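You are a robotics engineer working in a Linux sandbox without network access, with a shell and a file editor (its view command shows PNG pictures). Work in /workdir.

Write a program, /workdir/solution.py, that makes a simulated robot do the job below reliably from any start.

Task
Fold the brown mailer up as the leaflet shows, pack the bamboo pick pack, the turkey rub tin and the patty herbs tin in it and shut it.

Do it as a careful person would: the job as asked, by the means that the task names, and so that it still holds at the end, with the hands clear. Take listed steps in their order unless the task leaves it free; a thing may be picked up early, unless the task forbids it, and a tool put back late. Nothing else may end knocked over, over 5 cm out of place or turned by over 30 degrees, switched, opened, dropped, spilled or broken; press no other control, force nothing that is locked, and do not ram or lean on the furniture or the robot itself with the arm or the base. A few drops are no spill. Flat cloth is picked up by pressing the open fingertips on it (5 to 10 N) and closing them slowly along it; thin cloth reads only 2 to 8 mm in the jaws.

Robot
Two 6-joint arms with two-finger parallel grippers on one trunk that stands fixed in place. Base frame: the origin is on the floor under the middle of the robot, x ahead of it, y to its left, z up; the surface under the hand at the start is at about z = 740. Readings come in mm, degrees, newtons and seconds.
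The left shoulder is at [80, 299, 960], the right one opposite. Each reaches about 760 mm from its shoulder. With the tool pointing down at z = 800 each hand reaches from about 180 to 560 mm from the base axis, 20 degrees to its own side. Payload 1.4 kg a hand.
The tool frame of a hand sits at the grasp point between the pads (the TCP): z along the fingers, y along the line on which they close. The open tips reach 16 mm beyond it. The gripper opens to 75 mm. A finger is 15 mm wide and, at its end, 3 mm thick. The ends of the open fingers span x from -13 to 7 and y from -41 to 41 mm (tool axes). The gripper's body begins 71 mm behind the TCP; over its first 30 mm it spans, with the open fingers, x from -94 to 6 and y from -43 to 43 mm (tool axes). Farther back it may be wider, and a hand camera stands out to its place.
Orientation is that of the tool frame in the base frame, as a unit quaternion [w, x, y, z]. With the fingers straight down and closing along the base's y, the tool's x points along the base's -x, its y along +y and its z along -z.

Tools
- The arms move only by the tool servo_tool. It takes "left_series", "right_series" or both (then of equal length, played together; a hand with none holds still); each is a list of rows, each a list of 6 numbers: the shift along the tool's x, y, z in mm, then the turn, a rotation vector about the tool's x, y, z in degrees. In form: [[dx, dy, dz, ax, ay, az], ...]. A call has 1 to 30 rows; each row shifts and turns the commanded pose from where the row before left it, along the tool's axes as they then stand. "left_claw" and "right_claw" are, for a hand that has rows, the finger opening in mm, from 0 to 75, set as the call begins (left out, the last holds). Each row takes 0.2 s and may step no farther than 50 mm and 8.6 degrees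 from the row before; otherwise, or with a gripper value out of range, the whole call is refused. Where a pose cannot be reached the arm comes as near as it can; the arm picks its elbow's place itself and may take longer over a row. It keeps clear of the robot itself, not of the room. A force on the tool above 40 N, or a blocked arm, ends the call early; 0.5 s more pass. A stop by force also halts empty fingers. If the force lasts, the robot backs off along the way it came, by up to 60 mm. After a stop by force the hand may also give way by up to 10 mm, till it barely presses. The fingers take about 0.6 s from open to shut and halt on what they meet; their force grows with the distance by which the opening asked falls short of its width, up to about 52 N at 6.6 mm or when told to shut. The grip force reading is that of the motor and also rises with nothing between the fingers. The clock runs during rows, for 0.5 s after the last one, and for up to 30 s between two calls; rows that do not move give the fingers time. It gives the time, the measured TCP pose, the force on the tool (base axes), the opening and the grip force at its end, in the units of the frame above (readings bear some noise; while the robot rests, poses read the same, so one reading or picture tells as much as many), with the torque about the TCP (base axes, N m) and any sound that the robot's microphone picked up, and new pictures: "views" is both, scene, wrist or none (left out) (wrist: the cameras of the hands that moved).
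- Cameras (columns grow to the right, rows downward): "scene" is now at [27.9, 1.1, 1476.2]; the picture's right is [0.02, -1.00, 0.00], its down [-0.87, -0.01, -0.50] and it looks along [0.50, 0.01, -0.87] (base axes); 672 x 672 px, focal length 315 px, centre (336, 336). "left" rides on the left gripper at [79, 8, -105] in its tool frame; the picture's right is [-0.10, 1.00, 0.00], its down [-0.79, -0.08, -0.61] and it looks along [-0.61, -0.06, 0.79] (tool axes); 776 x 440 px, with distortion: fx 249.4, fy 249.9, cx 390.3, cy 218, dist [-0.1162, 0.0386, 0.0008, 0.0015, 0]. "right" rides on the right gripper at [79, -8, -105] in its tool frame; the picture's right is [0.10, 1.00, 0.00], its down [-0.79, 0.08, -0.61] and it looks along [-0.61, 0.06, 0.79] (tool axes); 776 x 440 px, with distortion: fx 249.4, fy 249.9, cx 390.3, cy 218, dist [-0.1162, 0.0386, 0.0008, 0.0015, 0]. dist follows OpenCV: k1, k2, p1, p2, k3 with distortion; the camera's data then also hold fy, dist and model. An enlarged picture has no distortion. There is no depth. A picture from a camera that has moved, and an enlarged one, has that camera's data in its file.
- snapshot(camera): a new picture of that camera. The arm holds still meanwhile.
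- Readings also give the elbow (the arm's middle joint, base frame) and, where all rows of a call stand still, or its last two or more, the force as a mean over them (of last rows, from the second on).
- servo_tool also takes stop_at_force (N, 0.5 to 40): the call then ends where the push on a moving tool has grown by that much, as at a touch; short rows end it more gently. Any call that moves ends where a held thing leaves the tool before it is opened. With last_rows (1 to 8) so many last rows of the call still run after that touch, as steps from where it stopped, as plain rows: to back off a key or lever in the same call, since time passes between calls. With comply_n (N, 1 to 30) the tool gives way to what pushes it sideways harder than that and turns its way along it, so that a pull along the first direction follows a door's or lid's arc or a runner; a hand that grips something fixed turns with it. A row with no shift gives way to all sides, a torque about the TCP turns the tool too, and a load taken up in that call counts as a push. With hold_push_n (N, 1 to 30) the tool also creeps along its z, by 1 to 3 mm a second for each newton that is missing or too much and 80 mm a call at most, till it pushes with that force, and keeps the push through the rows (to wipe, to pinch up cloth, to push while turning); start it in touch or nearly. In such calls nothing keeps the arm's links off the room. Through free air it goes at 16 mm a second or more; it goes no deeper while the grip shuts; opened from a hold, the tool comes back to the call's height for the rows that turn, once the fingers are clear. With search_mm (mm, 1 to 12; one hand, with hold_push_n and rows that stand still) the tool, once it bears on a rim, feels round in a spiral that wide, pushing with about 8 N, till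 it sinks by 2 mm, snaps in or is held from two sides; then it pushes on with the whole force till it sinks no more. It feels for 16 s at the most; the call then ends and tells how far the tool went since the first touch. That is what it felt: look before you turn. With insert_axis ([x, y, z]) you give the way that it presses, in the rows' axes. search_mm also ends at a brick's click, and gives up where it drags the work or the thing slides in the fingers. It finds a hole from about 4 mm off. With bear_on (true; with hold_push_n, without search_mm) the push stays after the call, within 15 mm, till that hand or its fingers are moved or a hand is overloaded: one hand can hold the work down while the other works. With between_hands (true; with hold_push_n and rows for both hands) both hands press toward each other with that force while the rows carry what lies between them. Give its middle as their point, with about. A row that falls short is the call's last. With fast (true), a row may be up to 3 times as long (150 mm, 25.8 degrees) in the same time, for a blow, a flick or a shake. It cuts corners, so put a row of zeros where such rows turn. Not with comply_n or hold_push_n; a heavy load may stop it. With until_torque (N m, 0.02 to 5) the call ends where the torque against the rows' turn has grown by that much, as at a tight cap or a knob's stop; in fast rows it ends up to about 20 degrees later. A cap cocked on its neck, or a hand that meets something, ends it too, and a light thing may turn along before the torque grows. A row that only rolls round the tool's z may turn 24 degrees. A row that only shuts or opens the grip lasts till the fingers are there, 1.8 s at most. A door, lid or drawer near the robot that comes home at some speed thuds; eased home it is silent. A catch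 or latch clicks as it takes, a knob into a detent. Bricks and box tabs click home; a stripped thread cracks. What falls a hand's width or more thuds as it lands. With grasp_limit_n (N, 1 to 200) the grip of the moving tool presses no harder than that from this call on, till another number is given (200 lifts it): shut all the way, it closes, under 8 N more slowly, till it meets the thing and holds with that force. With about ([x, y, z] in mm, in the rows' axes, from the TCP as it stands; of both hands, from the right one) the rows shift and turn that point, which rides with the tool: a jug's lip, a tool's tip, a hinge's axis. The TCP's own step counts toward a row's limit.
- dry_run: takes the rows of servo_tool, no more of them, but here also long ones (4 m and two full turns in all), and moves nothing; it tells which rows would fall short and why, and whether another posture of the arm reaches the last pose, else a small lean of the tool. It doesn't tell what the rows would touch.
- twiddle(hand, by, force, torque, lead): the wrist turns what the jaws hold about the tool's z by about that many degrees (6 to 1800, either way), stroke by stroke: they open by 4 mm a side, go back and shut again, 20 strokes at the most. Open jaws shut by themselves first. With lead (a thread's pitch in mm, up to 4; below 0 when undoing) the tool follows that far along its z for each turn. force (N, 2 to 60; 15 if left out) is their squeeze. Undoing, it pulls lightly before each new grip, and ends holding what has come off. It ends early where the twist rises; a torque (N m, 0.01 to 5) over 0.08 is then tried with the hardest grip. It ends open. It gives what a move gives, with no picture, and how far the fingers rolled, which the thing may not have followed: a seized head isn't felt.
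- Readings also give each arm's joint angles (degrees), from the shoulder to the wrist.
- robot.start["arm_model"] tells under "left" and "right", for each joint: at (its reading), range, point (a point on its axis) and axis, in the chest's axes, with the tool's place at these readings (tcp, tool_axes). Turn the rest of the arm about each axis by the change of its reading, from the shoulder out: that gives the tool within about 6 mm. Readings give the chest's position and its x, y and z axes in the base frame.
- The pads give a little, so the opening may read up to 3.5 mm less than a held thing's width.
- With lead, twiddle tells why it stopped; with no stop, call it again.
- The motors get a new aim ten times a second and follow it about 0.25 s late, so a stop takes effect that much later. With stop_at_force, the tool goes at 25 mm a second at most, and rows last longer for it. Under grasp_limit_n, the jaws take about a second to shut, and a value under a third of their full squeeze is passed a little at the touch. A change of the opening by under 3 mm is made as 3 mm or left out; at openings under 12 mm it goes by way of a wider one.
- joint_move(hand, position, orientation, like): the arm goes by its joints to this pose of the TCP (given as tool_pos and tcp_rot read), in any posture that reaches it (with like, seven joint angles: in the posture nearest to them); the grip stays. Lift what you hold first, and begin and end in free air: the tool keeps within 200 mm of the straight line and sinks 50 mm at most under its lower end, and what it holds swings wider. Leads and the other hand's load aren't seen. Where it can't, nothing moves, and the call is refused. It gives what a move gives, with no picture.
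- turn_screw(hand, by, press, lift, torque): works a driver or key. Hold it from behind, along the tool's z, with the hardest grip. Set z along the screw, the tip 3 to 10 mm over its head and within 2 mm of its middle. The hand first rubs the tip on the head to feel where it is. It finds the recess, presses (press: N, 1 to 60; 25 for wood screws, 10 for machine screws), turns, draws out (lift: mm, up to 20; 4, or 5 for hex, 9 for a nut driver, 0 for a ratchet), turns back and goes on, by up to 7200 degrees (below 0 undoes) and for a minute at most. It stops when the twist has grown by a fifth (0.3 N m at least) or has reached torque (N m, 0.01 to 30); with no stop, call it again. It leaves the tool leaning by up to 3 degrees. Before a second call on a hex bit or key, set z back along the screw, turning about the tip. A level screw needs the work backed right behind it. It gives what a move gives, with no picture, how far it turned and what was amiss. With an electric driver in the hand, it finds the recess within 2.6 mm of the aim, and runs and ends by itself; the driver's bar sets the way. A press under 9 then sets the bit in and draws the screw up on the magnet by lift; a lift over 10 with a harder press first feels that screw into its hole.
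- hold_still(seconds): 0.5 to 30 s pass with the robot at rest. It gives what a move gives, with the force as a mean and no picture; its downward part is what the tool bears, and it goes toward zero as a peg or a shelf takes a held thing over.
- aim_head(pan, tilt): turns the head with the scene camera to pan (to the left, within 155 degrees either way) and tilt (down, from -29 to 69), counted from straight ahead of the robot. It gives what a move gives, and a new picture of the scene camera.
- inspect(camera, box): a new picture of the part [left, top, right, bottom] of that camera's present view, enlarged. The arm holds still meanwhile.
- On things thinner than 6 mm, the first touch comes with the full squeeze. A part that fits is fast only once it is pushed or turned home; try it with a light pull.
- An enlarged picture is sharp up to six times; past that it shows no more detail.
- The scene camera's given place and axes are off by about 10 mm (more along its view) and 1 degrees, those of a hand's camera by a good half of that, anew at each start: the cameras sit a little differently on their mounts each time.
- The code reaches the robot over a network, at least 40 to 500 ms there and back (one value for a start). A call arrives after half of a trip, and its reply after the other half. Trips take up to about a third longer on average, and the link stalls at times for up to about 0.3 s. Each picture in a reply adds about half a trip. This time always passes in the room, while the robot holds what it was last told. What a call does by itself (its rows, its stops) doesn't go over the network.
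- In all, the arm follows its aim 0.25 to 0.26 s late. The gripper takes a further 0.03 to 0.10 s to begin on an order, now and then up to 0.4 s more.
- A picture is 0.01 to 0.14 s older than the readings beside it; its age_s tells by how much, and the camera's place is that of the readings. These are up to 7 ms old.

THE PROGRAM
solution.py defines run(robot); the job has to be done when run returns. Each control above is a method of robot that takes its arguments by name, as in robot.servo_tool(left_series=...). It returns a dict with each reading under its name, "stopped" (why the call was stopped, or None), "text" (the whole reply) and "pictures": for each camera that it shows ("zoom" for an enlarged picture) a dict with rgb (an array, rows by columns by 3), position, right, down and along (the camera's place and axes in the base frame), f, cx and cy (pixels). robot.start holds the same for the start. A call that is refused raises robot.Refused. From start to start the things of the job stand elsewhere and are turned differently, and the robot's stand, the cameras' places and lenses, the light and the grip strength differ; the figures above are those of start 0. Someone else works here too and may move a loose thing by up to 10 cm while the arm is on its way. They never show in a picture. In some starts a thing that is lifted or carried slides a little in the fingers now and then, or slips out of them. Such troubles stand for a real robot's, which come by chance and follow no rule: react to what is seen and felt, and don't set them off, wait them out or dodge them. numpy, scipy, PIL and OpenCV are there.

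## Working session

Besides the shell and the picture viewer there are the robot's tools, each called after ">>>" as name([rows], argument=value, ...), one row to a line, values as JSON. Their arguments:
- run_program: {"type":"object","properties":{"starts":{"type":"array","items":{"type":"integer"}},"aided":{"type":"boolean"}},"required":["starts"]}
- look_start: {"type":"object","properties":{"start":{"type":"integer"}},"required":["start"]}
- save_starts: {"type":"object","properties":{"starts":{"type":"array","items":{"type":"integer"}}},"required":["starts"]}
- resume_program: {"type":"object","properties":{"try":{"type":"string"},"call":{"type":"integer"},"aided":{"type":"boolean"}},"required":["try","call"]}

Start 0 reads:
time: 0.0
left_tool_pos: [272.4, 286.5, 952.1]
left_tcp_rot: [-0.001, 0.0, 1.0, 0.003]
left_ft_force: [0.2, -0.3, 0.4]
left_torque: [0.02, 0.0, 0.05]
left_grip_width: 75.0
left_finger_force: 0.1
left_joint angles: [3.2, -2.8, 0.0, 113.7, 69.2, 90.3, 3.2]
left_elbow: [67.1, 300.1, 1224.0]
right_tool_pos: [271.4, 16.9, 951.3]
right_tcp_rot: [-0.003, -0.003, 1.0, 0.001]
right_ft_force: [0.6, 0.0, -1.1]
right_torque: [-0.03, -0.01, 0.0]
right_grip_width: 75.0
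right_finger_force: 0.1
right_joint angles: [51.0, 30.9, 0.0, 71.8, 77.4, 89.7, 50.7]
right_elbow: [158.2, -179.1, 1187.1]
chest position: [-0.0, 0.0, 960.0]
chest axes: [[1.0, 0.0, 0.0], [0.0, 1.0, 0.0], [0.0, 0.0, 1.0]]
head pan, tilt: [0.9, 60.2]
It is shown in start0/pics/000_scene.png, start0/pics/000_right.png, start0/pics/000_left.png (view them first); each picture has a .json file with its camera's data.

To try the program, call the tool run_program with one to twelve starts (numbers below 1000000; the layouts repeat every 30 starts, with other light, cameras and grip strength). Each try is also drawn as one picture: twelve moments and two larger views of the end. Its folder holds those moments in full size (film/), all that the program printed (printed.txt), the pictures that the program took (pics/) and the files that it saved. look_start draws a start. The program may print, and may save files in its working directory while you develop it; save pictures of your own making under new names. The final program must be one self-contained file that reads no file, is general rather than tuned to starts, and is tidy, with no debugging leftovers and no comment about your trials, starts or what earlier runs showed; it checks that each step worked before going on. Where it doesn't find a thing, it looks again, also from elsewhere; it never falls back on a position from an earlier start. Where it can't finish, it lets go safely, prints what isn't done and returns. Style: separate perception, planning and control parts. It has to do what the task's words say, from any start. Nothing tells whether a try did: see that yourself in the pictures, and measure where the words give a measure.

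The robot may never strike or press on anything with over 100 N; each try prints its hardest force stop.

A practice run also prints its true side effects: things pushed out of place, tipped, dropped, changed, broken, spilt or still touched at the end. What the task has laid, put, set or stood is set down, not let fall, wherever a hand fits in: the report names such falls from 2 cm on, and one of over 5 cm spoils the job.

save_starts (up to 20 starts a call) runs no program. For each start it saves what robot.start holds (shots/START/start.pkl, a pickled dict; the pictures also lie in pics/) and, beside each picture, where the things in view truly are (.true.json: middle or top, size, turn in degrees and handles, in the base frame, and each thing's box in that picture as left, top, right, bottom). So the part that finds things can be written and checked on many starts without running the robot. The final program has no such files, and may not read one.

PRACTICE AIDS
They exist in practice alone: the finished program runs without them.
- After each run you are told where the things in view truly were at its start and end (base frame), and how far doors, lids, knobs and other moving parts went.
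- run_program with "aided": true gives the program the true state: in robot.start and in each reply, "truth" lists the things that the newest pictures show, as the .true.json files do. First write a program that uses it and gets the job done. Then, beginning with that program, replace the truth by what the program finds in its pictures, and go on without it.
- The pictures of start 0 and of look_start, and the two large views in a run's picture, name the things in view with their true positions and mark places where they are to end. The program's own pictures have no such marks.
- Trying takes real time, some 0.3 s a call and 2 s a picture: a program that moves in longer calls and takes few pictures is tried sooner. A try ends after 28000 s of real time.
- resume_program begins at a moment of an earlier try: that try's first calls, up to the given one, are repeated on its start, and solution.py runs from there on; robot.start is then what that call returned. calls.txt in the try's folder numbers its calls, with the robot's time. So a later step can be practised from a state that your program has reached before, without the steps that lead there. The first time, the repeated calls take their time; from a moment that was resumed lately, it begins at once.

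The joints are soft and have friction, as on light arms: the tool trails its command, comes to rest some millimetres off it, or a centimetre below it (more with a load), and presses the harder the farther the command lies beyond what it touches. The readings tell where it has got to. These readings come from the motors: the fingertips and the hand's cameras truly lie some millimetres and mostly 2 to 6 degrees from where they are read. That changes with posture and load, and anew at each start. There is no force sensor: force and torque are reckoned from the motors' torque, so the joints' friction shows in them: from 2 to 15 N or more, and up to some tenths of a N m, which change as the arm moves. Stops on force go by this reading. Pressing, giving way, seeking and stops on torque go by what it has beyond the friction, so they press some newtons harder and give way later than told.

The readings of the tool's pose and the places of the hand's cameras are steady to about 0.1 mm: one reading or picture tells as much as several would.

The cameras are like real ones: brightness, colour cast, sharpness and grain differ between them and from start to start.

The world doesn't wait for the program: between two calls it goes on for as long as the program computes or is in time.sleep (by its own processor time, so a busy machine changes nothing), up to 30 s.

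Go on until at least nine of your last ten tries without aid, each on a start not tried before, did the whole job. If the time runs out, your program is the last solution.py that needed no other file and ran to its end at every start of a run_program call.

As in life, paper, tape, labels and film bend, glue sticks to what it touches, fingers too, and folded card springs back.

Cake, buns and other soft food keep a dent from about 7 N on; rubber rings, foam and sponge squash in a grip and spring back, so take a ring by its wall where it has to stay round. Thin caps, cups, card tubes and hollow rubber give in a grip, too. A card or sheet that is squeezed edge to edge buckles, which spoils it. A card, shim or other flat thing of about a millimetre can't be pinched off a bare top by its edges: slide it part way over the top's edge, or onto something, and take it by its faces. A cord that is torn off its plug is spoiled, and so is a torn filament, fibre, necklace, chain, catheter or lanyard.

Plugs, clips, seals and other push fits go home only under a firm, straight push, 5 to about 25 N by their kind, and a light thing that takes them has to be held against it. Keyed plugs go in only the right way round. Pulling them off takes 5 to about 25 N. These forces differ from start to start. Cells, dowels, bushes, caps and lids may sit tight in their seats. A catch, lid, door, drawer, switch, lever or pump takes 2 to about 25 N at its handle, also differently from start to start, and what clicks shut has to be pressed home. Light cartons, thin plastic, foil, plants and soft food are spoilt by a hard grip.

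```bash
cd /workdir; ls -laR . | head -50; cat start0/pics/*.json; nproc; free -g; python3 -c "import numpy, scipy, cv2, PIL, sys; print(sys.version, numpy.__version__, scipy.__version__, cv2.__version__, PIL.__version__)"; pip list 2>/dev/null
```

```text
.:
total 16
drwxr-xr-x  4 agent agent 4096 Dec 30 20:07 .
drwxr-xr-x 22 root  root  4096 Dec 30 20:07 ..
drwxr-xr-x  2 agent agent 4096 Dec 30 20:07 pics
drwxr-xr-x  3 agent agent 4096 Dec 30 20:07 start0

./pics:
total 8
drwxr-xr-x 2 agent agent 4096 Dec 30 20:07 .
drwxr-xr-x 4 agent agent 4096 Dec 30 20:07 ..

./start0:
total 12
drwxr-xr-x 3 agent agent 4096 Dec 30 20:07 .
drwxr-xr-x 4 agent agent 4096 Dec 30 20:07 ..
drwxr-xr-x 2 agent agent 4096 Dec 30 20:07 pics

./start0/pics:
total 1496
drwxr-xr-x 2 agent agent   4096 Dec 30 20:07 .
drwxr-xr-x 3 agent agent   4096 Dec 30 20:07 ..
-rw-r--r-- 1 agent agent    275 Jan  1  1970 000_left.json
-rw-r--r-- 1 agent agent 437751 Jan  1  1970 000_left.png
-rw-r--r-- 1 agent agent    271 Jan  1  1970 000_right.json
-rw-r--r-- 1 agent agent 438206 Jan  1  1970 000_right.png
-rw-r--r-- 1 agent agent    193 Jan  1  1970 000_scene.json
-rw-r--r-- 1 agent agent 632449 Jan  1  1970 000_scene.png
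{"position": [193.5, 293.1, 1056.5], "right": [0.0972, 0.9952, 0.0052], "down": [0.7883, -0.0802, 0.6101], "along": [0.6076, -0.0552, -0.7923], "f": 249.4, "cx": 390.3, "cy": 218.0, "fy": 249.9, "dist": [-0.1162, 0.0386, 0.0008, 0.0015, 0], "model": "radial", "age_s": 0.041}{"position": [192.8, 8.1, 1056.6], "right": [-0.1018, 0.9948, 0.0026], "down": [0.7908, 0.0794, 0.607], "along": [0.6035, 0.0639, -0.7948], "f": 249.4, "cx": 390.3, "cy": 218.0, "fy": 249.9, "dist": [-0.1162, 0.0386, 0.0008, 0.0015, 0], "model": "radial", "age_s": 0.038}{"position": [27.9, 1.1, 1476.2], "right": [0.0155, -0.9999, 0.0], "down": [-0.8673, -0.0134, -0.4976], "along": [0.4976, 0.0077, -0.8674], "f": 314.7, "cx": 336.0, "cy": 336.0, "age_s": 0.034}2
               total        used        free      shared  buff/cache   available
Mem:               3           0           3           0           0           3
Swap:              0           0           0
3.13.15 (main, Aug  5 2026, 12:25:43) [GCC 15.3.0] 2.3.5 1.16.1 4.12.0 12.3.0
```

View /workdir/start0/pics/000_scene.png

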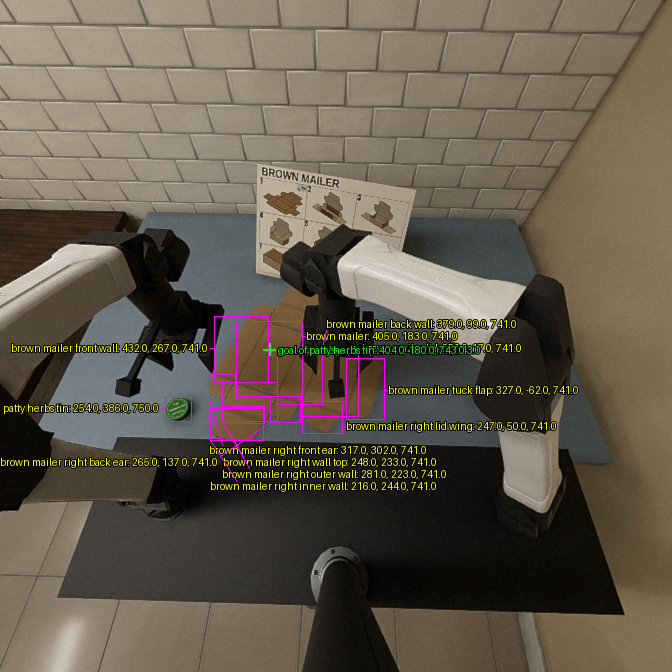

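View /workdir/start0/pics/000_right.png

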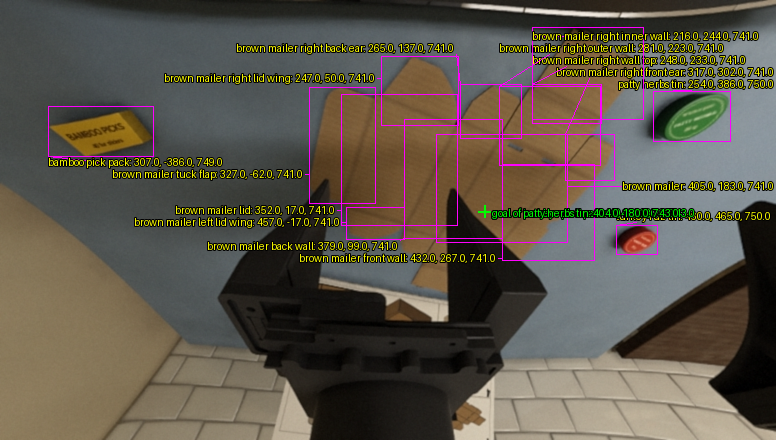

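View /workdir/start0/pics/000_left.png

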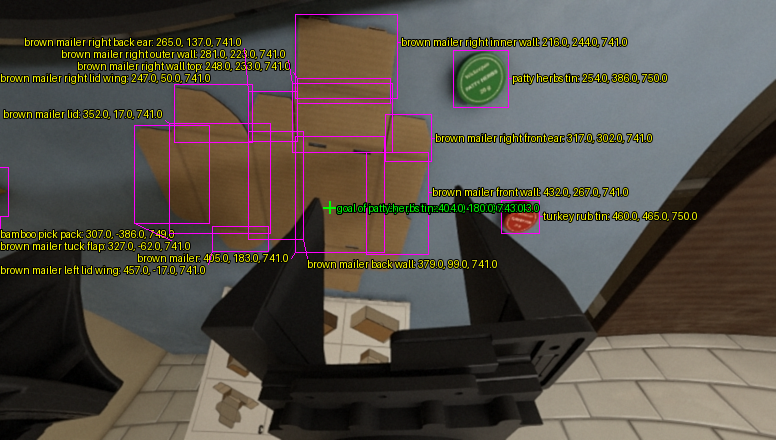

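>>> save_starts(starts=[0,1,2,3,4,5,6,7,8,9,10,11,12,13,14,15,16,17,18,19])

```text
shots/0: start.pkl, pics/000_scene.true.json, pics/000_right.true.json, pics/000_left.true.json
shots/1: start.pkl, pics/000_scene.true.json, pics/000_right.true.json, pics/000_left.true.json
shots/2: start.pkl, pics/000_scene.true.json, pics/000_right.true.json, pics/000_left.true.json
shots/3: start.pkl, pics/000_scene.true.json, pics/000_right.true.json, pics/000_left.true.json
shots/4: start.pkl, pics/000_scene.true.json, pics/000_right.true.json, pics/000_left.true.json
shots/5: start.pkl, pics/000_scene.true.json, pics/000_right.true.json, pics/000_left.true.json
shots/6: start.pkl, pics/000_scene.true.json, pics/000_right.true.json, pics/000_left.true.json
shots/7: start.pkl, pics/000_scene.true.json, pics/000_right.true.json, pics/000_left.true.json
shots/8: start.pkl, pics/000_scene.true.json, pics/000_right.true.json, pics/000_left.true.json
shots/9: start.pkl, pics/000_scene.true.json, pics/000_right.true.json, pics/000_left.true.json
shots/10: start.pkl, pics/000_scene.true.json, pics/000_right.true.json, pics/000_left.true.json
shots/11: start.pkl, pics/000_scene.true.json, pics/000_right.true.json, pics/000_left.true.json
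shots/12: start.pkl, pics/000_scene.true.json, pics/000_right.true.json, pics/000_left.true.json
shots/13: start.pkl, pics/000_scene.true.json, pics/000_right.true.json, pics/000_left.true.json
shots/14: start.pkl, pics/000_scene.true.json, pics/000_right.true.json, pics/000_left.true.json
shots/15: start.pkl, pics/000_scene.true.json, pics/000_right.true.json, pics/000_left.true.json
shots/16: start.pkl, pics/000_scene.true.json, pics/000_right.true.json, pics/000_left.true.json
shots/17: start.pkl, pics/000_scene.true.json, pics/000_right.true.json, pics/000_left.true.json
shots/18: start.pkl, pics/000_scene.true.json, pics/000_right.true.json, pics/000_left.true.json
shots/19: start.pkl, pics/000_scene.true.json, pics/000_right.true.json, pics/000_left.true.json
```

```bash
cd /workdir; ls; ls -R shots/0; cat shots/0/pics/000_scene.true.json; python3 -c "
import pickle
d=pickle.load(open('shots/0/start.pkl','rb'))
for k,v in d.items():
    if k!='pictures': print(k,':',v)
for k,v in d['pictures'].items(): print(k,{a:b for a,b in v.items() if a!='rgb'})
"
```

```text
pics
shots
start0
shots/0:
pics
start.pkl

shots/0/pics:
000_left.json
000_left.png
000_left.true.json
000_right.json
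000_right.png
000_right.true.json
000_scene.json
000_scene.png
000_scene.true.json
{"time_s": 0.0, "things": [{"name": "brown mailer", "centre": [405.0, 183.0, 741.0], "size": [196.0, 113.0, 3.0], "yaw": 162.0, "tilt": 0, "foot_top_z": [740.0, 743.0], "box": [236, 321, 302, 396]}, {"name": "bamboo pick pack", "centre": [307.0, -386.0, 749.0], "size": [100.0, 40.0, 18.0], "yaw": 104.0, "tilt": 0, "foot_top_z": [740.0, 758.0]}, {"name": "brown mailer inside", "top": [404.0, 180.0, 743.0], "size": [152.0, 86.0], "yaw": 162.0}, {"name": "turkey rub tin", "centre": [460.0, 465.0, 750.0], "size": [53.0, 53.0, 20.0], "yaw": 68.0, "tilt": 0, "foot_top_z": [740.0, 760.0]}, {"name": "patty herbs tin", "centre": [254.0, 386.0, 750.0], "size": [53.0, 53.0, 20.0], "yaw": 116.0, "tilt": 0, "foot_top_z": [740.0, 760.0], "box": [165, 397, 191, 421]}, {"name": "brown mailer right lid wing", "centre": [247.0, 50.0, 741.0], "handles": [[222.0, 46.0, 741.0]], "moves": "turns", "axis": [0.3, 0.95, 0.0], "pivot": [270.0, 45.0, 741.0], "now": 0.0, "shut_open": [90.0, 0.0], "box": [302, 401, 342, 433]}, {"name": "brown mailer right front ear", "centre": [317.0, 302.0, 741.0], "handles": [[298.0, 304.0, 741.0]], "moves": "turns", "axis": [0.3, 0.95, 0.0], "pivot": [342.0, 297.0, 741.0], "now": -0.0, "shut_open": [90.0, 0.0], "box": [209, 374, 235, 399]}, {"name": "brown mailer right wall top", "centre": [248.0, 233.0, 741.0], "moves": "turns", "axis": [0.3, 0.95, 0.0], "pivot": [252.0, 232.0, 741.0], "now": 0.0, "shut_open": [90.0, 0.0], "box": [223, 406, 264, 423]}, {"name": "brown mailer right outer wall", "centre": [281.0, 223.0, 741.0], "moves": "turns", "axis": [0.3, 0.95, 0.0], "pivot": [312.0, 213.0, 741.0], "now": -0.0, "shut_open": [90.0, 0.0], "box": [222, 382, 277, 421]}, {"name": "brown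 mailer lid", "centre": [352.0, 17.0, 741.0], "moves": "turns", "axis": [-0.95, 0.3, 0.0], "pivot": [369.0, 69.0, 741.0], "now": -0.0, "shut_open": [90.0, 0.0], "box": [302, 352, 358, 416]}, {"name": "brown mailer right inner wall", "centre": [216.0, 244.0, 741.0], "handles": [[193.0, 251.0, 741.0]], "moves": "turns", "axis": [0.3, 0.95, 0.0], "pivot": [245.0, 234.0, 741.0], "now": 0.0, "shut_open": [90.0, 0.0], "box": [210, 408, 263, 440]}, {"name": "brown mailer tuck flap", "centre": [327.0, -62.0, 741.0], "handles": [[321.0, -81.0, 741.0]], "moves": "turns", "axis": [-0.95, 0.3, 0.0], "pivot": [336.0, -35.0, 741.0], "now": -0.0, "shut_open": [90.0, 0.0], "box": [346, 358, 384, 419]}, {"name": "brown mailer right back ear", "centre": [265.0, 137.0, 741.0], "handles": [[247.0, 147.0, 741.0]], "moves": "turns", "axis": [0.3, 0.95, 0.0], "pivot": [288.0, 128.0, 741.0], "now": 0.0, "shut_open": [90.0, 0.0], "box": [270, 396, 300, 422]}, {"name": "brown mailer back wall", "centre": [379.0, 99.0, 741.0], "moves": "turns", "axis": [-0.95, 0.3, 0.0], "pivot": [388.0, 130.0, 741.0], "now": -0.0, "shut_open": [90.0, 0.0], "box": [277, 347, 322, 404]}, {"name": "brown mailer front wall", "centre": [432.0, 267.0, 741.0], "moves": "turns", "axis": [0.95, -0.3, 0.0], "pivot": [422.0, 237.0, 741.0], "now": 0.0, "shut_open": [90.0, 0.0], "box": [214, 316, 268, 382]}, {"name": "brown mailer left lid wing", "centre": [457.0, -17.0, 741.0], "handles": [[476.0, -34.0, 741.0]], "moves": "turns", "axis": [-0.3, -0.95, 0.0], "pivot": [436.0, -8.0, 741.0], "now": 0.0, "shut_open": [90.0, 0.0]}]}stopped : None
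text : time: 0.0
left_tool_pos: [272.4, 286.5, 952.1]
left_tcp_rot: [-0.001, 0.0, 1.0, 0.003]
left_ft_force: [0.2, -0.3, 0.4]
left_torque: [0.02, 0.0, 0.05]
left_grip_width: 75.0
left_finger_force: 0.1
left_joint angles: [3.2, -2.8, 0.0, 113.7, 69.2, 90.3, 3.2]
left_elbow: [67.1, 300.1, 1224.0]
right_tool_pos: [271.4, 16.9, 951.3]
right_tcp_rot: [-0.003, -0.003, 1.0, 0.001]
right_ft_force: [0.6, 0.0, -1.1]
right_torque: [-0.03, -0.01, 0.0]
right_grip_width: 75.0
right_finger_force: 0.1
right_joint angles: [51.0, 30.9, 0.0, 71.8, 77.4, 89.7, 50.7]
right_elbow: [158.2, -179.1, 1187.1]
chest position: [-0.0, 0.0, 960.0]
chest axes: [[1.0, 0.0, 0.0], [0.0, 1.0, 0.0], [0.0, 0.0, 1.0]]
head pan, tilt: [0.9, 60.2]
time : 0.0
left_tool_pos : [272.4, 286.5, 952.1]
left_tcp_rot : [-0.001, 0.0, 1.0, 0.003]
left_ft_force : [0.2, -0.3, 0.4]
left_torque : [0.02, 0.0, 0.05]
left_grip_width : 75.0
left_finger_force : 0.1
left_joint angles : [3.2, -2.8, 0.0, 113.7, 69.2, 90.3, 3.2]
left_elbow : [67.1, 300.1, 1224.0]
right_tool_pos : [271.4, 16.9, 951.3]
right_tcp_rot : [-0.003, -0.003, 1.0, 0.001]
right_ft_force : [0.6, 0.0, -1.1]
right_torque : [-0.03, -0.01, 0.0]
right_grip_width : 75.0
right_finger_force : 0.1
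right_joint angles : [51.0, 30.9, 0.0, 71.8, 77.4, 89.7, 50.7]
right_elbow : [158.2, -179.1, 1187.1]
chest position : [-0.0, 0.0, 960.0]
chest axes : [[1.0, 0.0, 0.0], [0.0, 1.0, 0.0], [0.0, 0.0, 1.0]]
head pan, tilt : [0.9, 60.2]
arm_model : {'left': {'at': [3.2, -2.84, 0.0, 113.75, 69.2, 90.31, 3.22], 'range': [[-148.0, 173.0], [-88.0, 118.0], [0.0, 0.0], [2.0, 175.0], [-88.0, 88.0], [2.0, 178.0], [-118.0, 118.0]], 'point': [[60.0, 300.0, -40.9], [80.0, 298.9, 0.0], [80.0, 298.9, 0.0], [66.9, 299.6, 263.7], [316.8, 285.6, 232.3], [356.1, 283.4, 158.2], [316.6, 285.8, 123.0]], 'axis': [[0.0, 0.0, -1.0], [0.0558, 0.9984, 0.0], [0.0, 0.0, 0.0], [0.0558, 0.9984, 0.0], [0.0558, 0.9984, 0.0], [0.9984, -0.0558, -0.0018], [0.0015, -0.0055, 1.0]], 'slides': [False, False, False, False, False, False, False], 'tcp': [272.4, 286.6, -7.9], 'tool_axes': [[-1.0, -0.0003, 0.0015], [-0.0003, 1.0, 0.0055], [-0.0015, 0.0055, -1.0]]}, 'right': {'at': [50.99, 30.88, 0.0, 71.82, 77.45, 89.65, 50.74], 'range': [[-148.0, 173.0], [-88.0, 118.0], [0.0, 0.0], [2.0, 175.0], [-88.0, 88.0], [2.0, 178.0], [-118.0, 118.0]], 'point': [[60.0, -300.0, -40.9], [72.6, -284.4, 0.0], [72.6, -284.4, 0.0], [157.9, -179.2, 226.6], [316.6, 16.8, 231.2], [341.4, 47.3, 157.1], [316.3, 16.7, 121.9]], 'axis': [[0.0, 0.0, 1.0], [-0.777, 0.6295, 0.0], [0.0, 0.0, 0.0], [-0.777, 0.6295, 0.0], [-0.777, 0.6295, 0.0], [-0.6295, -0.777, 0.0026], [-0.0063, 0.0018, -1.0]], 'slides': [False, False, False, False, False, False, False], 'tcp': [271.5, 16.8, -8.8], 'tool_axes': [[-1.0, -0.0044, 0.0063], [-0.0044, 1.0, 0.0019], [-0.0063, 0.0018, -1.0]]}}
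scene {'position': array([2.7900e+01, 1.1000e+00, 1.4762e+03]), 'right': array([ 0.0155, -0.9999,  0.    ]), 'down': array([-0.8673, -0.0134, -0.4976]), 'along': array([ 0.4976,  0.0077, -0.8674]), 'f': 314.7, 'cx': 336.0, 'cy': 336.0, 'age_s': 0.034}
right {'position': array([ 192.8,    8.1, 1056.6]), 'right': array([-0.1018,  0.9948,  0.0026]), 'down': array([0.7908, 0.0794, 0.607 ]), 'along': array([ 0.6035,  0.0639, -0.7948]), 'f': 249.4, 'cx': 390.3, 'cy': 218.0, 'fy': 249.9, 'dist': array([-0.1162,  0.0386,  0.0008,  0.0015,  0.    ]), 'model': 'radial', 'age_s': 0.038}
left {'position': array([ 193.5,  293.1, 1056.5]), 'right': array([0.0972, 0.9952, 0.0052]), 'down': array([ 0.7883, -0.0802,  0.6101]), 'along': array([ 0.6076, -0.0552, -0.7923]), 'f': 249.4, 'cx': 390.3, 'cy': 218.0, 'fy': 249.9, 'dist': array([-0.1162,  0.0386,  0.0008,  0.0015,  0.    ]), 'model': 'radial', 'age_s': 0.041}
```

>>> save_starts(starts=[20,21,22,23,24,25,26,27,28,29,30,31])

```text
shots/20: start.pkl, pics/000_scene.true.json, pics/000_right.true.json, pics/000_left.true.json
shots/21: start.pkl, pics/000_scene.true.json, pics/000_right.true.json, pics/000_left.true.json
shots/22: start.pkl, pics/000_scene.true.json, pics/000_right.true.json, pics/000_left.true.json
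shots/23: start.pkl, pics/000_scene.true.json, pics/000_right.true.json, pics/000_left.true.json
shots/24: start.pkl, pics/000_scene.true.json, pics/000_right.true.json, pics/000_left.true.json
shots/25: start.pkl, pics/000_scene.true.json, pics/000_right.true.json, pics/000_left.true.json
shots/26: start.pkl, pics/000_scene.true.json, pics/000_right.true.json, pics/000_left.true.json
shots/27: start.pkl, pics/000_scene.true.json, pics/000_right.true.json, pics/000_left.true.json
shots/28: start.pkl, pics/000_scene.true.json, pics/000_right.true.json, pics/000_left.true.json
shots/29: start.pkl, pics/000_scene.true.json, pics/000_right.true.json, pics/000_left.true.json
shots/30: start.pkl, pics/000_scene.true.json, pics/000_right.true.json, pics/000_left.true.json
shots/31: start.pkl, pics/000_scene.true.json, pics/000_right.true.json, pics/000_left.true.json
```

```bash
cd /workdir; cat > /tmp/ov.py <<'E'
import json,glob,pickle,numpy as np
from PIL import Image, ImageDraw
for s in range(32):
    T={}
    for c in ('scene','left','right'):
        for t in json.load(open(f'shots/{s}/pics/000_{c}.true.json'))['things']: T[t['name']]=t
    d=pickle.load(open(f'shots/{s}/start.pkl','rb'))
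    o=f'{s:2d} '
    for n,t in T.items():
        if 'size' in t: o+=f"{n[:8]}{'I' if 'inside' in n else ''} {[int(v) for v in t.get('centre',t.get('top'))]} {[int(v) for v in t['size']]} {t['yaw']:.0f}| "
    print(o, d['left_tool_pos'], d['right_tool_pos'])
for k in range(2):
    W=Image.new('RGB',(4*480,4*380))
    for i in range(16):
        s=k*16+i
        im=Image.open(f'shots/{s}/pics/000_scene.png').crop((96,120,576,500))
        ImageDraw.Draw(im).text((5,5),str(s),fill='red')
        W.paste(im,((i%4)*480,(i//4)*380))
    W.save(f'/tmp/ov{k}.png')
E
python3 /tmp/ov.py
```

```text
 0 brown ma [405, 183, 741] [196, 113, 3] 162| bamboo p [307, -386, 749] [100, 40, 18] 104| brown maI [404, 180, 743] [152, 86] 162| turkey r [460, 465, 750] [53, 53, 20] 68| patty he [254, 386, 750] [53, 53, 20] 116|  [272.4, 286.5, 952.1] [271.4, 16.9, 951.3]
 1 brown ma [469, -163, 741] [196, 113, 3] -22| bamboo p [327, -425, 749] [100, 40, 18] -45| brown maI [470, -159, 743] [152, 86] -22| turkey r [429, 238, 750] [53, 53, 20] 101| patty he [297, 198, 750] [53, 53, 20] -27|  [270.0, 44.7, 981.4] [312.2, -241.7, 1020.9]
 2 brown ma [402, 73, 741] [196, 113, 3] -95| bamboo p [683, -179, 749] [100, 40, 18] 89| brown maI [406, 73, 743] [152, 86] -95| turkey r [555, 317, 750] [53, 53, 20] 122| patty he [694, 239, 750] [53, 53, 20] -56|  [349.2, 276.7, 950.3] [317.9, -101.8, 950.7]
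 3 brown ma [429, 49, 741] [196, 113, 3] -105| bamboo p [516, -296, 749] [100, 40, 18] -5| brown maI [433, 48, 743] [152, 86] -105| turkey r [603, 217, 750] [53, 53, 20] -145| patty he [389, 363, 750] [53, 53, 20] 18|  [316.0, 238.5, 951.1] [265.1, -70.8, 1003.7]
 4 brown ma [499, -43, 741] [196, 113, 3] 150| bamboo p [439, -454, 749] [100, 40, 18] -17| brown maI [497, -46, 743] [152, 86] 150| turkey r [436, 249, 750] [53, 53, 20] -65| patty he [341, 241, 750] [53, 53, 20] -113|  [321.5, 92.8, 951.6] [350.1, -181.9, 951.7]
 5 brown ma [437, -40, 741] [196, 113, 3] -177| bamboo p [281, -362, 749] [100, 40, 18] 81| brown maI [437, -44, 743] [152, 86] -177| turkey r [516, 178, 750] [53, 53, 20] 57| patty he [360, 211, 750] [53, 53, 20] -125|  [262.2, 79.4, 988.6] [295.3, -155.7, 997.2]
 6 brown ma [406, -168, 741] [196, 113, 3] -100| bamboo p [498, -500, 749] [100, 40, 18] -166| brown maI [410, -168, 743] [152, 86] -100| turkey r [397, 121, 750] [53, 53, 20] 66| patty he [530, 182, 750] [53, 53, 20] 107|  [296.1, 406.8, 950.1] [332.9, -212.5, 987.5]
 7 brown ma [335, -148, 741] [196, 113, 3] -92| bamboo p [462, -415, 749] [100, 40, 18] 144| brown maI [339, -148, 743] [152, 86] -92| turkey r [324, 147, 750] [53, 53, 20] 25| patty he [423, 174, 750] [53, 53, 20] -139|  [266.9, 63.7, 982.5] [321.5, -229.5, 986.0]
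 8 brown ma [329, 107, 741] [196, 113, 3] -101| bamboo p [495, -155, 749] [100, 40, 18] -100| brown maI [333, 106, 743] [152, 86] -101| turkey r [416, 393, 750] [53, 53, 20] 94| patty he [311, 419, 750] [53, 53, 20] -155|  [332.5, 342.7, 950.7] [272.2, 5.7, 950.3]
 9 brown ma [469, 72, 741] [196, 113, 3] -106| bamboo p [495, -243, 749] [100, 40, 18] 62| brown maI [473, 71, 743] [152, 86] -106| turkey r [356, 432, 750] [53, 53, 20] -14| patty he [536, 377, 750] [53, 53, 20] 88|  [333.5, 262.9, 1023.9] [379.7, -445.5, 945.4]
10 brown ma [369, 30, 741] [196, 113, 3] -144| bamboo p [417, -372, 749] [100, 40, 18] 156| brown maI [372, 27, 743] [152, 86] -144| turkey r [456, 281, 750] [53, 53, 20] -32| patty he [331, 307, 750] [53, 53, 20] 52|  [363.5, 262.3, 951.1] [261.6, -75.1, 990.7]
11 brown ma [452, 11, 741] [196, 113, 3] -74| bamboo p [562, -300, 749] [100, 40, 18] 132| brown maI [456, 12, 743] [152, 86] -74| turkey r [592, 252, 750] [53, 53, 20] -80| patty he [520, 358, 750] [53, 53, 20] 161|  [300.9, 555.9, 950.4] [321.4, -88.0, 950.6]
12 brown ma [464, -2, 741] [196, 113, 3] -179| bamboo p [341, -354, 749] [100, 40, 18] -152| brown maI [464, -6, 743] [152, 86] -179| turkey r [325, 204, 750] [53, 53, 20] -71| patty he [409, 239, 750] [53, 53, 20] 83|  [312.4, 116.1, 952.4] [317.7, -100.6, 951.7]
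13 brown ma [385, 28, 741] [196, 113, 3] -110| bamboo p [477, -376, 749] [100, 40, 18] -66| brown maI [389, 27, 743] [152, 86] -110| turkey r [453, 363, 750] [53, 53, 20] 59| patty he [554, 234, 750] [53, 53, 20] 90|  [242.9, 486.4, 991.9] [317.7, -100.9, 950.8]
14 brown ma [439, 76, 741] [196, 113, 3] -91| bamboo p [556, -266, 749] [100, 40, 18] -41| brown maI [443, 76, 743] [152, 86] -91| turkey r [604, 272, 750] [53, 53, 20] 77| patty he [692, 356, 750] [53, 53, 20] 65|  [364.8, 282.3, 950.6] [320.7, -99.2, 950.5]
15 brown ma [563, 113, 741] [196, 113, 3] 66| bamboo p [607, -293, 749] [100, 40, 18] -132| brown maI [559, 115, 743] [152, 86] 66| turkey r [341, 398, 750] [53, 53, 20] -35| patty he [482, 458, 750] [53, 53, 20] -72|  [363.9, 296.1, 952.0] [271.7, -30.8, 951.3]
16 brown ma [481, -12, 741] [196, 113, 3] 70| bamboo p [376, -341, 749] [100, 40, 18] -5| brown maI [478, -10, 743] [152, 86] 70| turkey r [533, 299, 750] [53, 53, 20] 92| patty he [439, 298, 750] [53, 53, 20] -61|  [308.7, 548.0, 951.5] [304.1, -130.3, 977.0]
17 brown ma [362, -54, 741] [196, 113, 3] -97| bamboo p [608, -318, 749] [100, 40, 18] -103| brown maI [366, -55, 743] [152, 86] -97| turkey r [369, 287, 750] [53, 53, 20] 47| patty he [592, 135, 750] [53, 53, 20] 168|  [317.8, 100.2, 951.2] [255.1, -94.6, 1012.3]
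18 brown ma [412, -51, 741] [196, 113, 3] -102| bamboo p [558, -295, 749] [100, 40, 18] 140| brown maI [416, -52, 743] [152, 86] -102| turkey r [409, 274, 750] [53, 53, 20] -125| patty he [602, 376, 750] [53, 53, 20] -101|  [359.8, 164.0, 950.6] [318.1, -103.5, 950.9]
19 brown ma [421, 48, 741] [196, 113, 3] -86| bamboo p [640, -199, 749] [100, 40, 18] -79| brown maI [425, 49, 743] [152, 86] -86| turkey r [336, 340, 750] [53, 53, 20] -32| patty he [570, 287, 750] [53, 53, 20] -11|  [322.9, 227.2, 985.0] [324.2, -77.7, 950.3]
20 brown ma [478, -98, 741] [196, 113, 3] -116| bamboo p [547, -414, 749] [100, 40, 18] 171| brown maI [482, -100, 743] [152, 86] -116| turkey r [549, 235, 750] [53, 53, 20] -22| patty he [443, 159, 750] [53, 53, 20] 159|  [324.5, 78.5, 952.0] [304.0, -137.8, 984.8]
21 brown ma [404, -71, 741] [196, 113, 3] -58| bamboo p [298, -325, 749] [100, 40, 18] -160| brown maI [407, -68, 743] [152, 86] -58| turkey r [560, 331, 750] [53, 53, 20] -73| patty he [413, 246, 750] [53, 53, 20] 133|  [322.8, 529.1, 951.2] [359.8, -163.0, 950.7]
22 brown ma [456, 42, 741] [196, 113, 3] -173| bamboo p [327, -326, 749] [100, 40, 18] -34| brown maI [456, 38, 743] [152, 86] -173| turkey r [370, 410, 750] [53, 53, 20] -37| patty he [383, 233, 750] [53, 53, 20] -52|  [313.1, 238.8, 951.9] [268.7, -47.6, 951.6]
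23 brown ma [469, -67, 741] [196, 113, 3] -30| bamboo p [272, -358, 749] [100, 40, 18] 62| brown maI [470, -63, 743] [152, 86] -30| turkey r [279, 168, 750] [53, 53, 20] 173| patty he [464, 299, 750] [53, 53, 20] -42|  [359.5, 163.9, 952.8] [306.1, -132.5, 977.2]
24 brown ma [454, -99, 741] [196, 113, 3] 49| bamboo p [587, -289, 749] [100, 40, 18] 0| brown maI [451, -97, 743] [152, 86] 49| turkey r [626, 165, 750] [53, 53, 20] 104| patty he [361, 288, 750] [53, 53, 20] -160|  [305.9, 132.8, 983.1] [316.8, -535.0, 952.2]
25 brown ma [448, 130, 741] [196, 113, 3] -117| bamboo p [669, -246, 749] [100, 40, 18] 119| brown maI [452, 128, 743] [152, 86] -117| turkey r [379, 426, 750] [53, 53, 20] -96| patty he [550, 410, 750] [53, 53, 20] 114|  [277.5, 276.7, 984.0] [271.6, -31.6, 950.3]
26 brown ma [448, -113, 741] [196, 113, 3] -15| bamboo p [305, -414, 749] [100, 40, 18] -23| brown maI [449, -109, 743] [152, 86] -15| turkey r [384, 294, 750] [53, 53, 20] 89| patty he [283, 72, 750] [53, 53, 20] -152|  [265.1, 61.8, 1003.8] [316.6, -236.3, 952.1]
27 brown ma [473, -37, 741] [196, 113, 3] -111| bamboo p [568, -327, 749] [100, 40, 18] 41| brown maI [476, -38, 743] [152, 86] -111| turkey r [489, 278, 750] [53, 53, 20] -2| patty he [673, 228, 750] [53, 53, 20] 8|  [258.4, 90.9, 1018.3] [306.7, -132.1, 952.2]
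28 brown ma [480, -184, 741] [196, 113, 3] -17| bamboo p [472, -413, 749] [100, 40, 18] -5| brown maI [481, -180, 743] [152, 86] -17| turkey r [510, 186, 750] [53, 53, 20] 139| patty he [324, 172, 750] [53, 53, 20] -38|  [323.8, 77.5, 952.6] [318.1, -236.7, 1008.7]
29 brown ma [495, -77, 741] [196, 113, 3] -40| bamboo p [289, -156, 749] [100, 40, 18] 100| brown maI [498, -74, 743] [152, 86] -40| turkey r [280, 379, 750] [53, 53, 20] -31| patty he [473, 387, 750] [53, 53, 20] 28|  [332.8, 214.5, 951.1] [264.8, -62.5, 1003.4]
30 brown ma [405, 183, 741] [196, 113, 3] 162| bamboo p [307, -386, 749] [100, 40, 18] 104| brown maI [404, 180, 743] [152, 86] 162| turkey r [460, 465, 750] [53, 53, 20] 68| patty he [254, 386, 750] [53, 53, 20] 116|  [324.5, 430.6, 980.9] [271.1, 20.2, 951.0]
31 brown ma [469, -163, 741] [196, 113, 3] -22| bamboo p [327, -425, 749] [100, 40, 18] -45| brown maI [470, -159, 743] [152, 86] -22| turkey r [429, 238, 750] [53, 53, 20] 101| patty he [297, 198, 750] [53, 53, 20] -27|  [266.9, 55.4, 953.1] [377.1, -283.0, 951.2]
```

View /tmp/ov0.png

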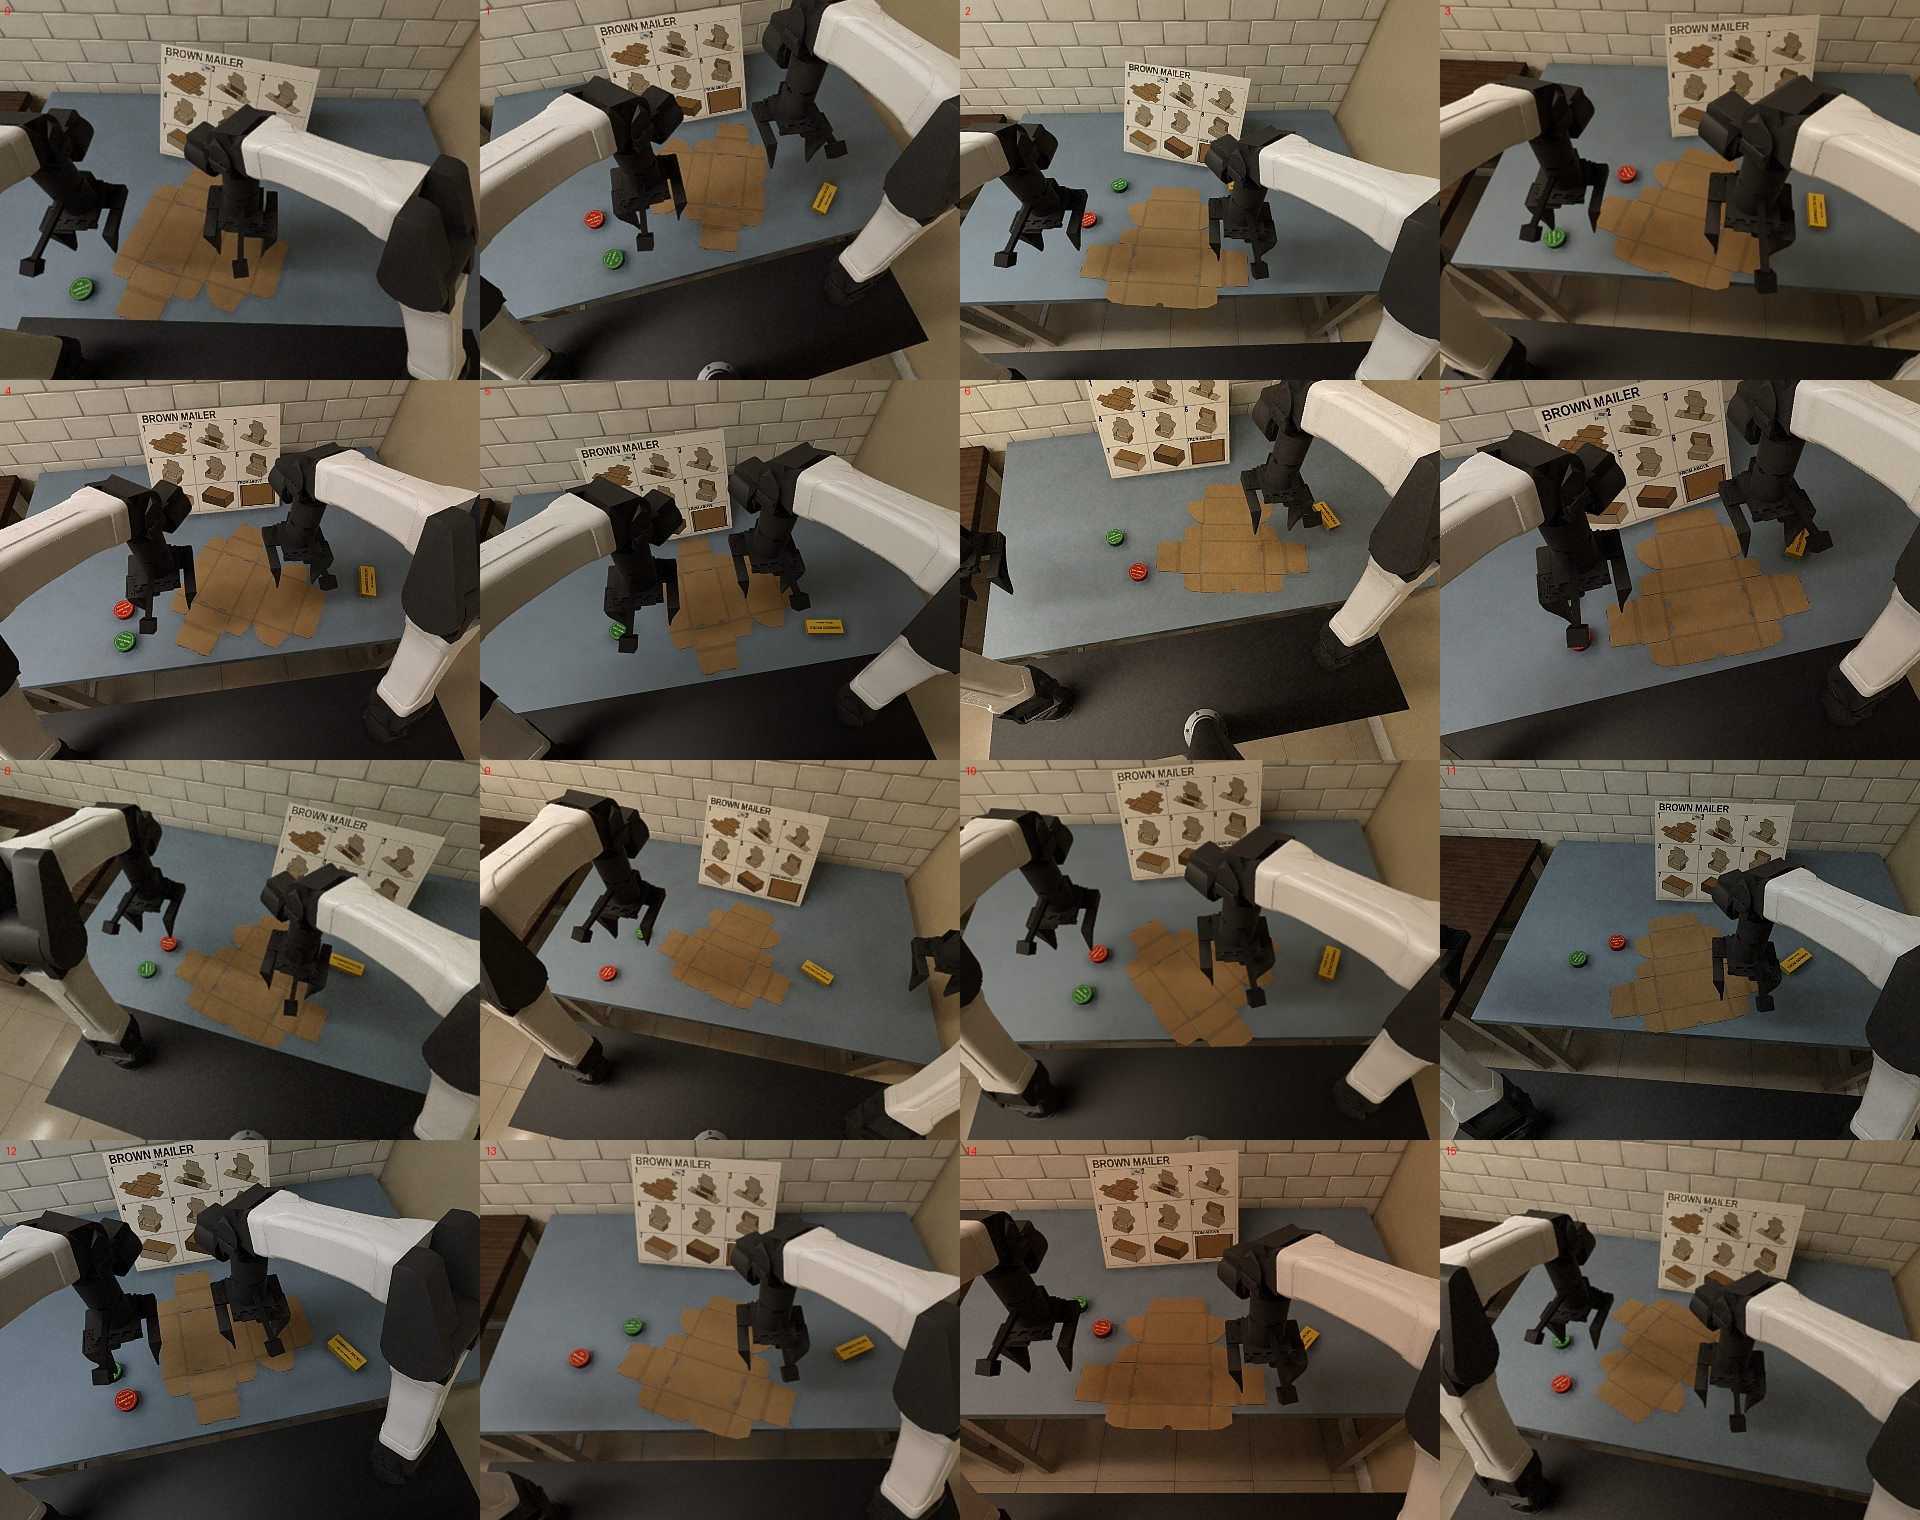

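View /tmp/ov1.png

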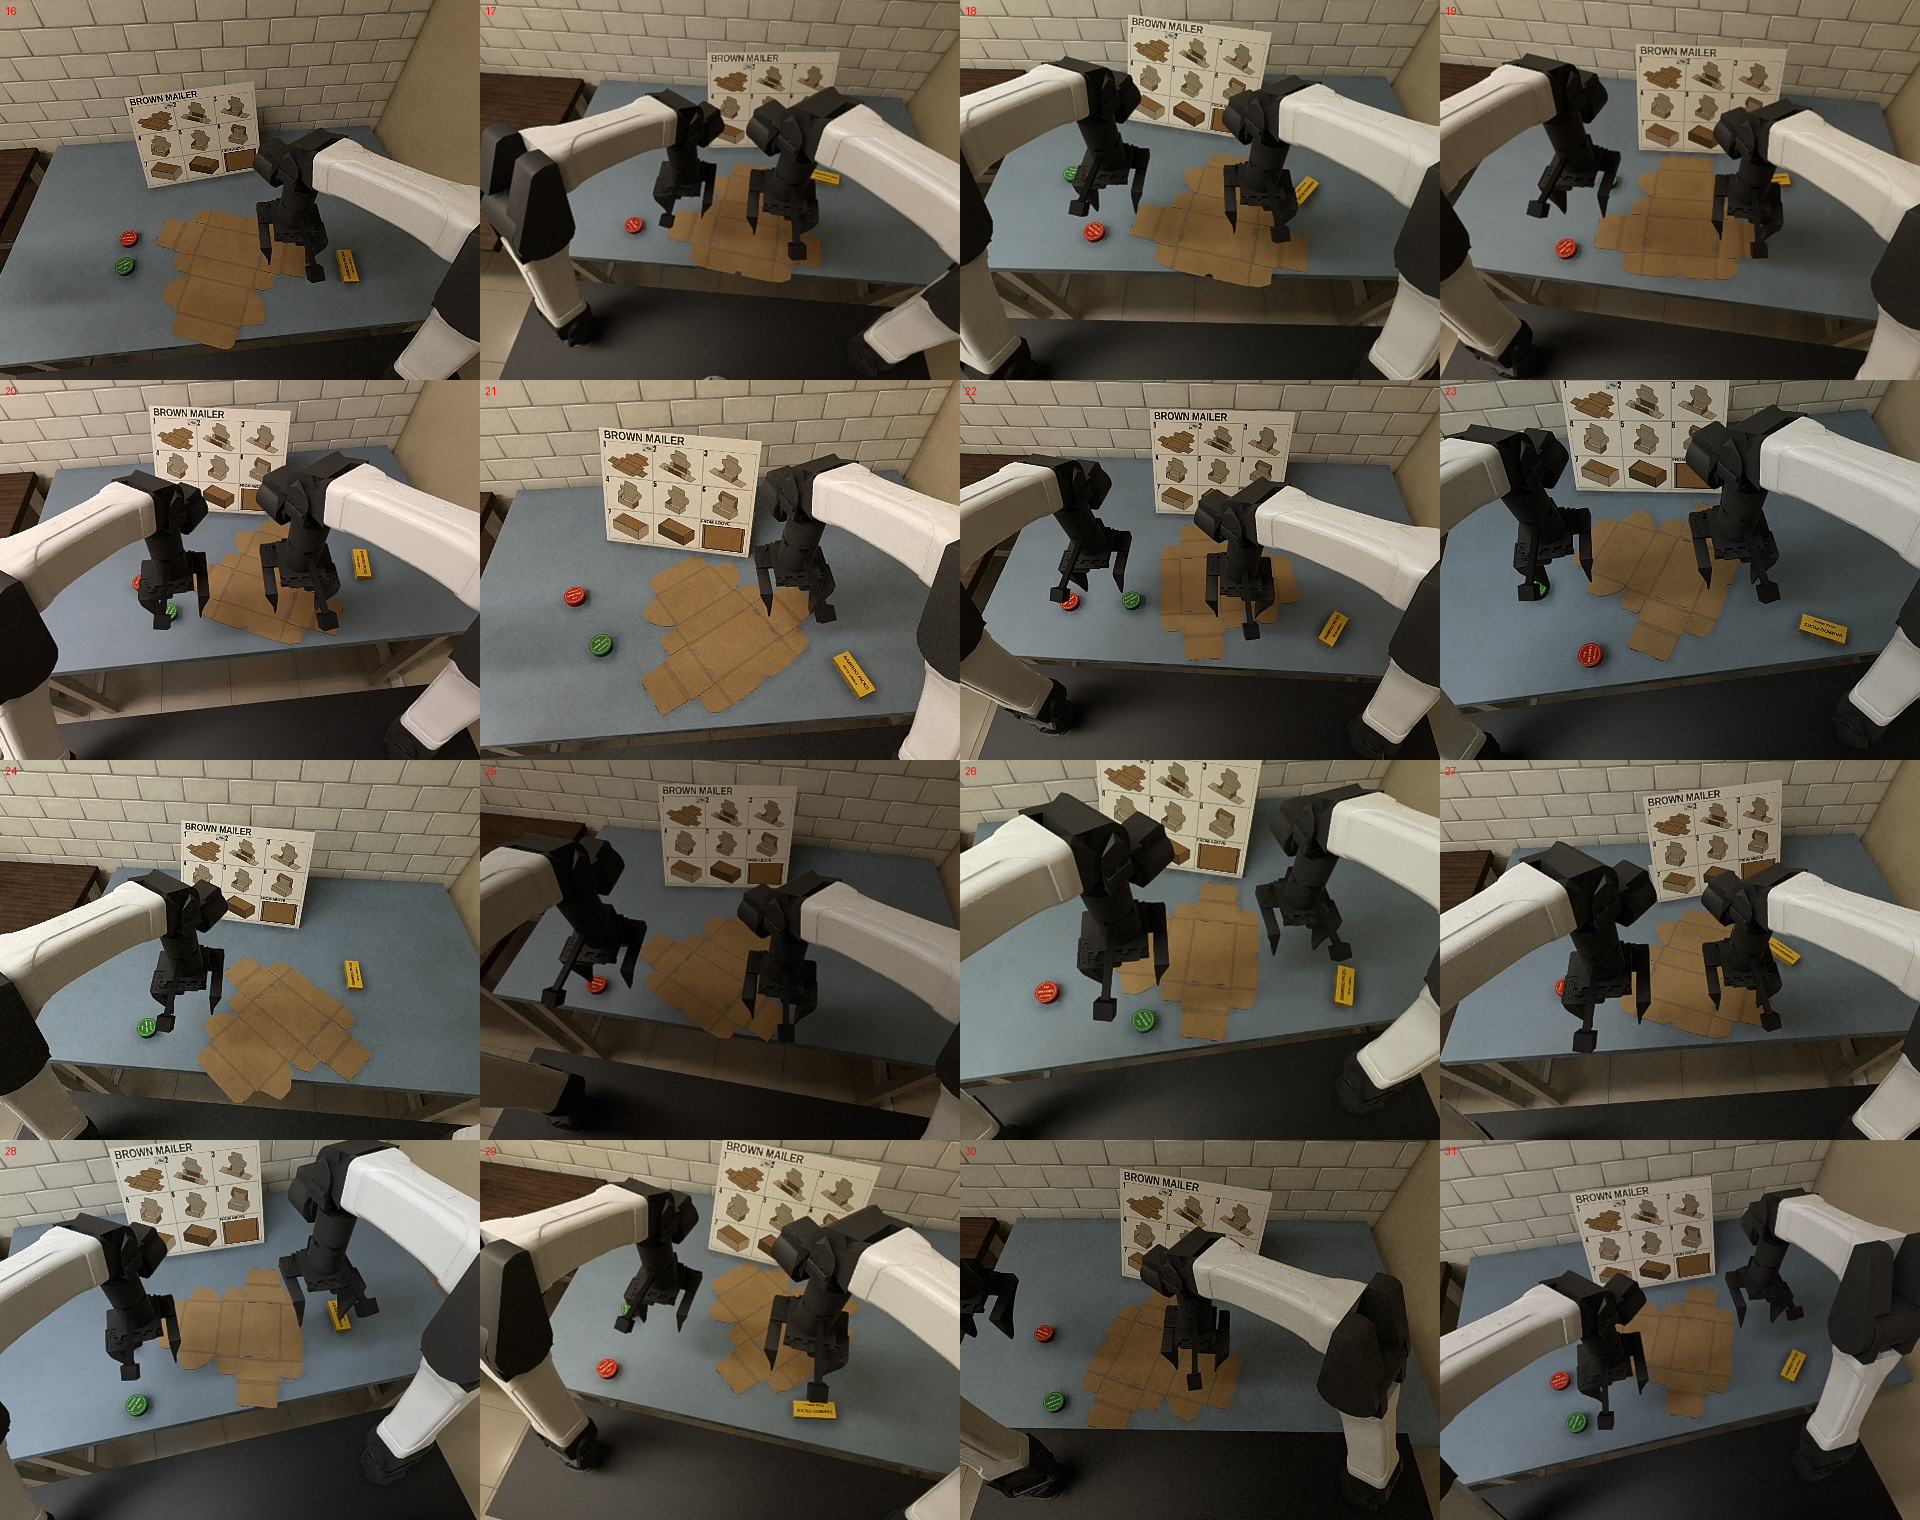

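```bash
cd /workdir; cat > solution.py <<'E'
import numpy as np, json
from PIL import Image
def run(robot):
    r=robot.inspect(camera='scene',box=[205,160,385,305]); 
    r=robot.inspect(camera='scene',box=[215,180,325,270]); 
    r=robot.inspect(camera='scene',box=[275,180,385,270]); 
    r=robot.inspect(camera='scene',box=[215,220,325,305]); 
    r=robot.inspect(camera='scene',box=[275,220,385,305]); 
    r=robot.inspect(camera='scene',box=[245,285,435,465]); 
    print(r['text'])
    print({k:v for k,v in r['pictures']['zoom'].items() if k!='rgb'})
    print([m for m in dir(robot) if not m.startswith('_')])
    for t in robot.start['truth'] if isinstance(robot.start['truth'],list) else [robot.start['truth']]: print(t)
E
```

```text
(no output)
```

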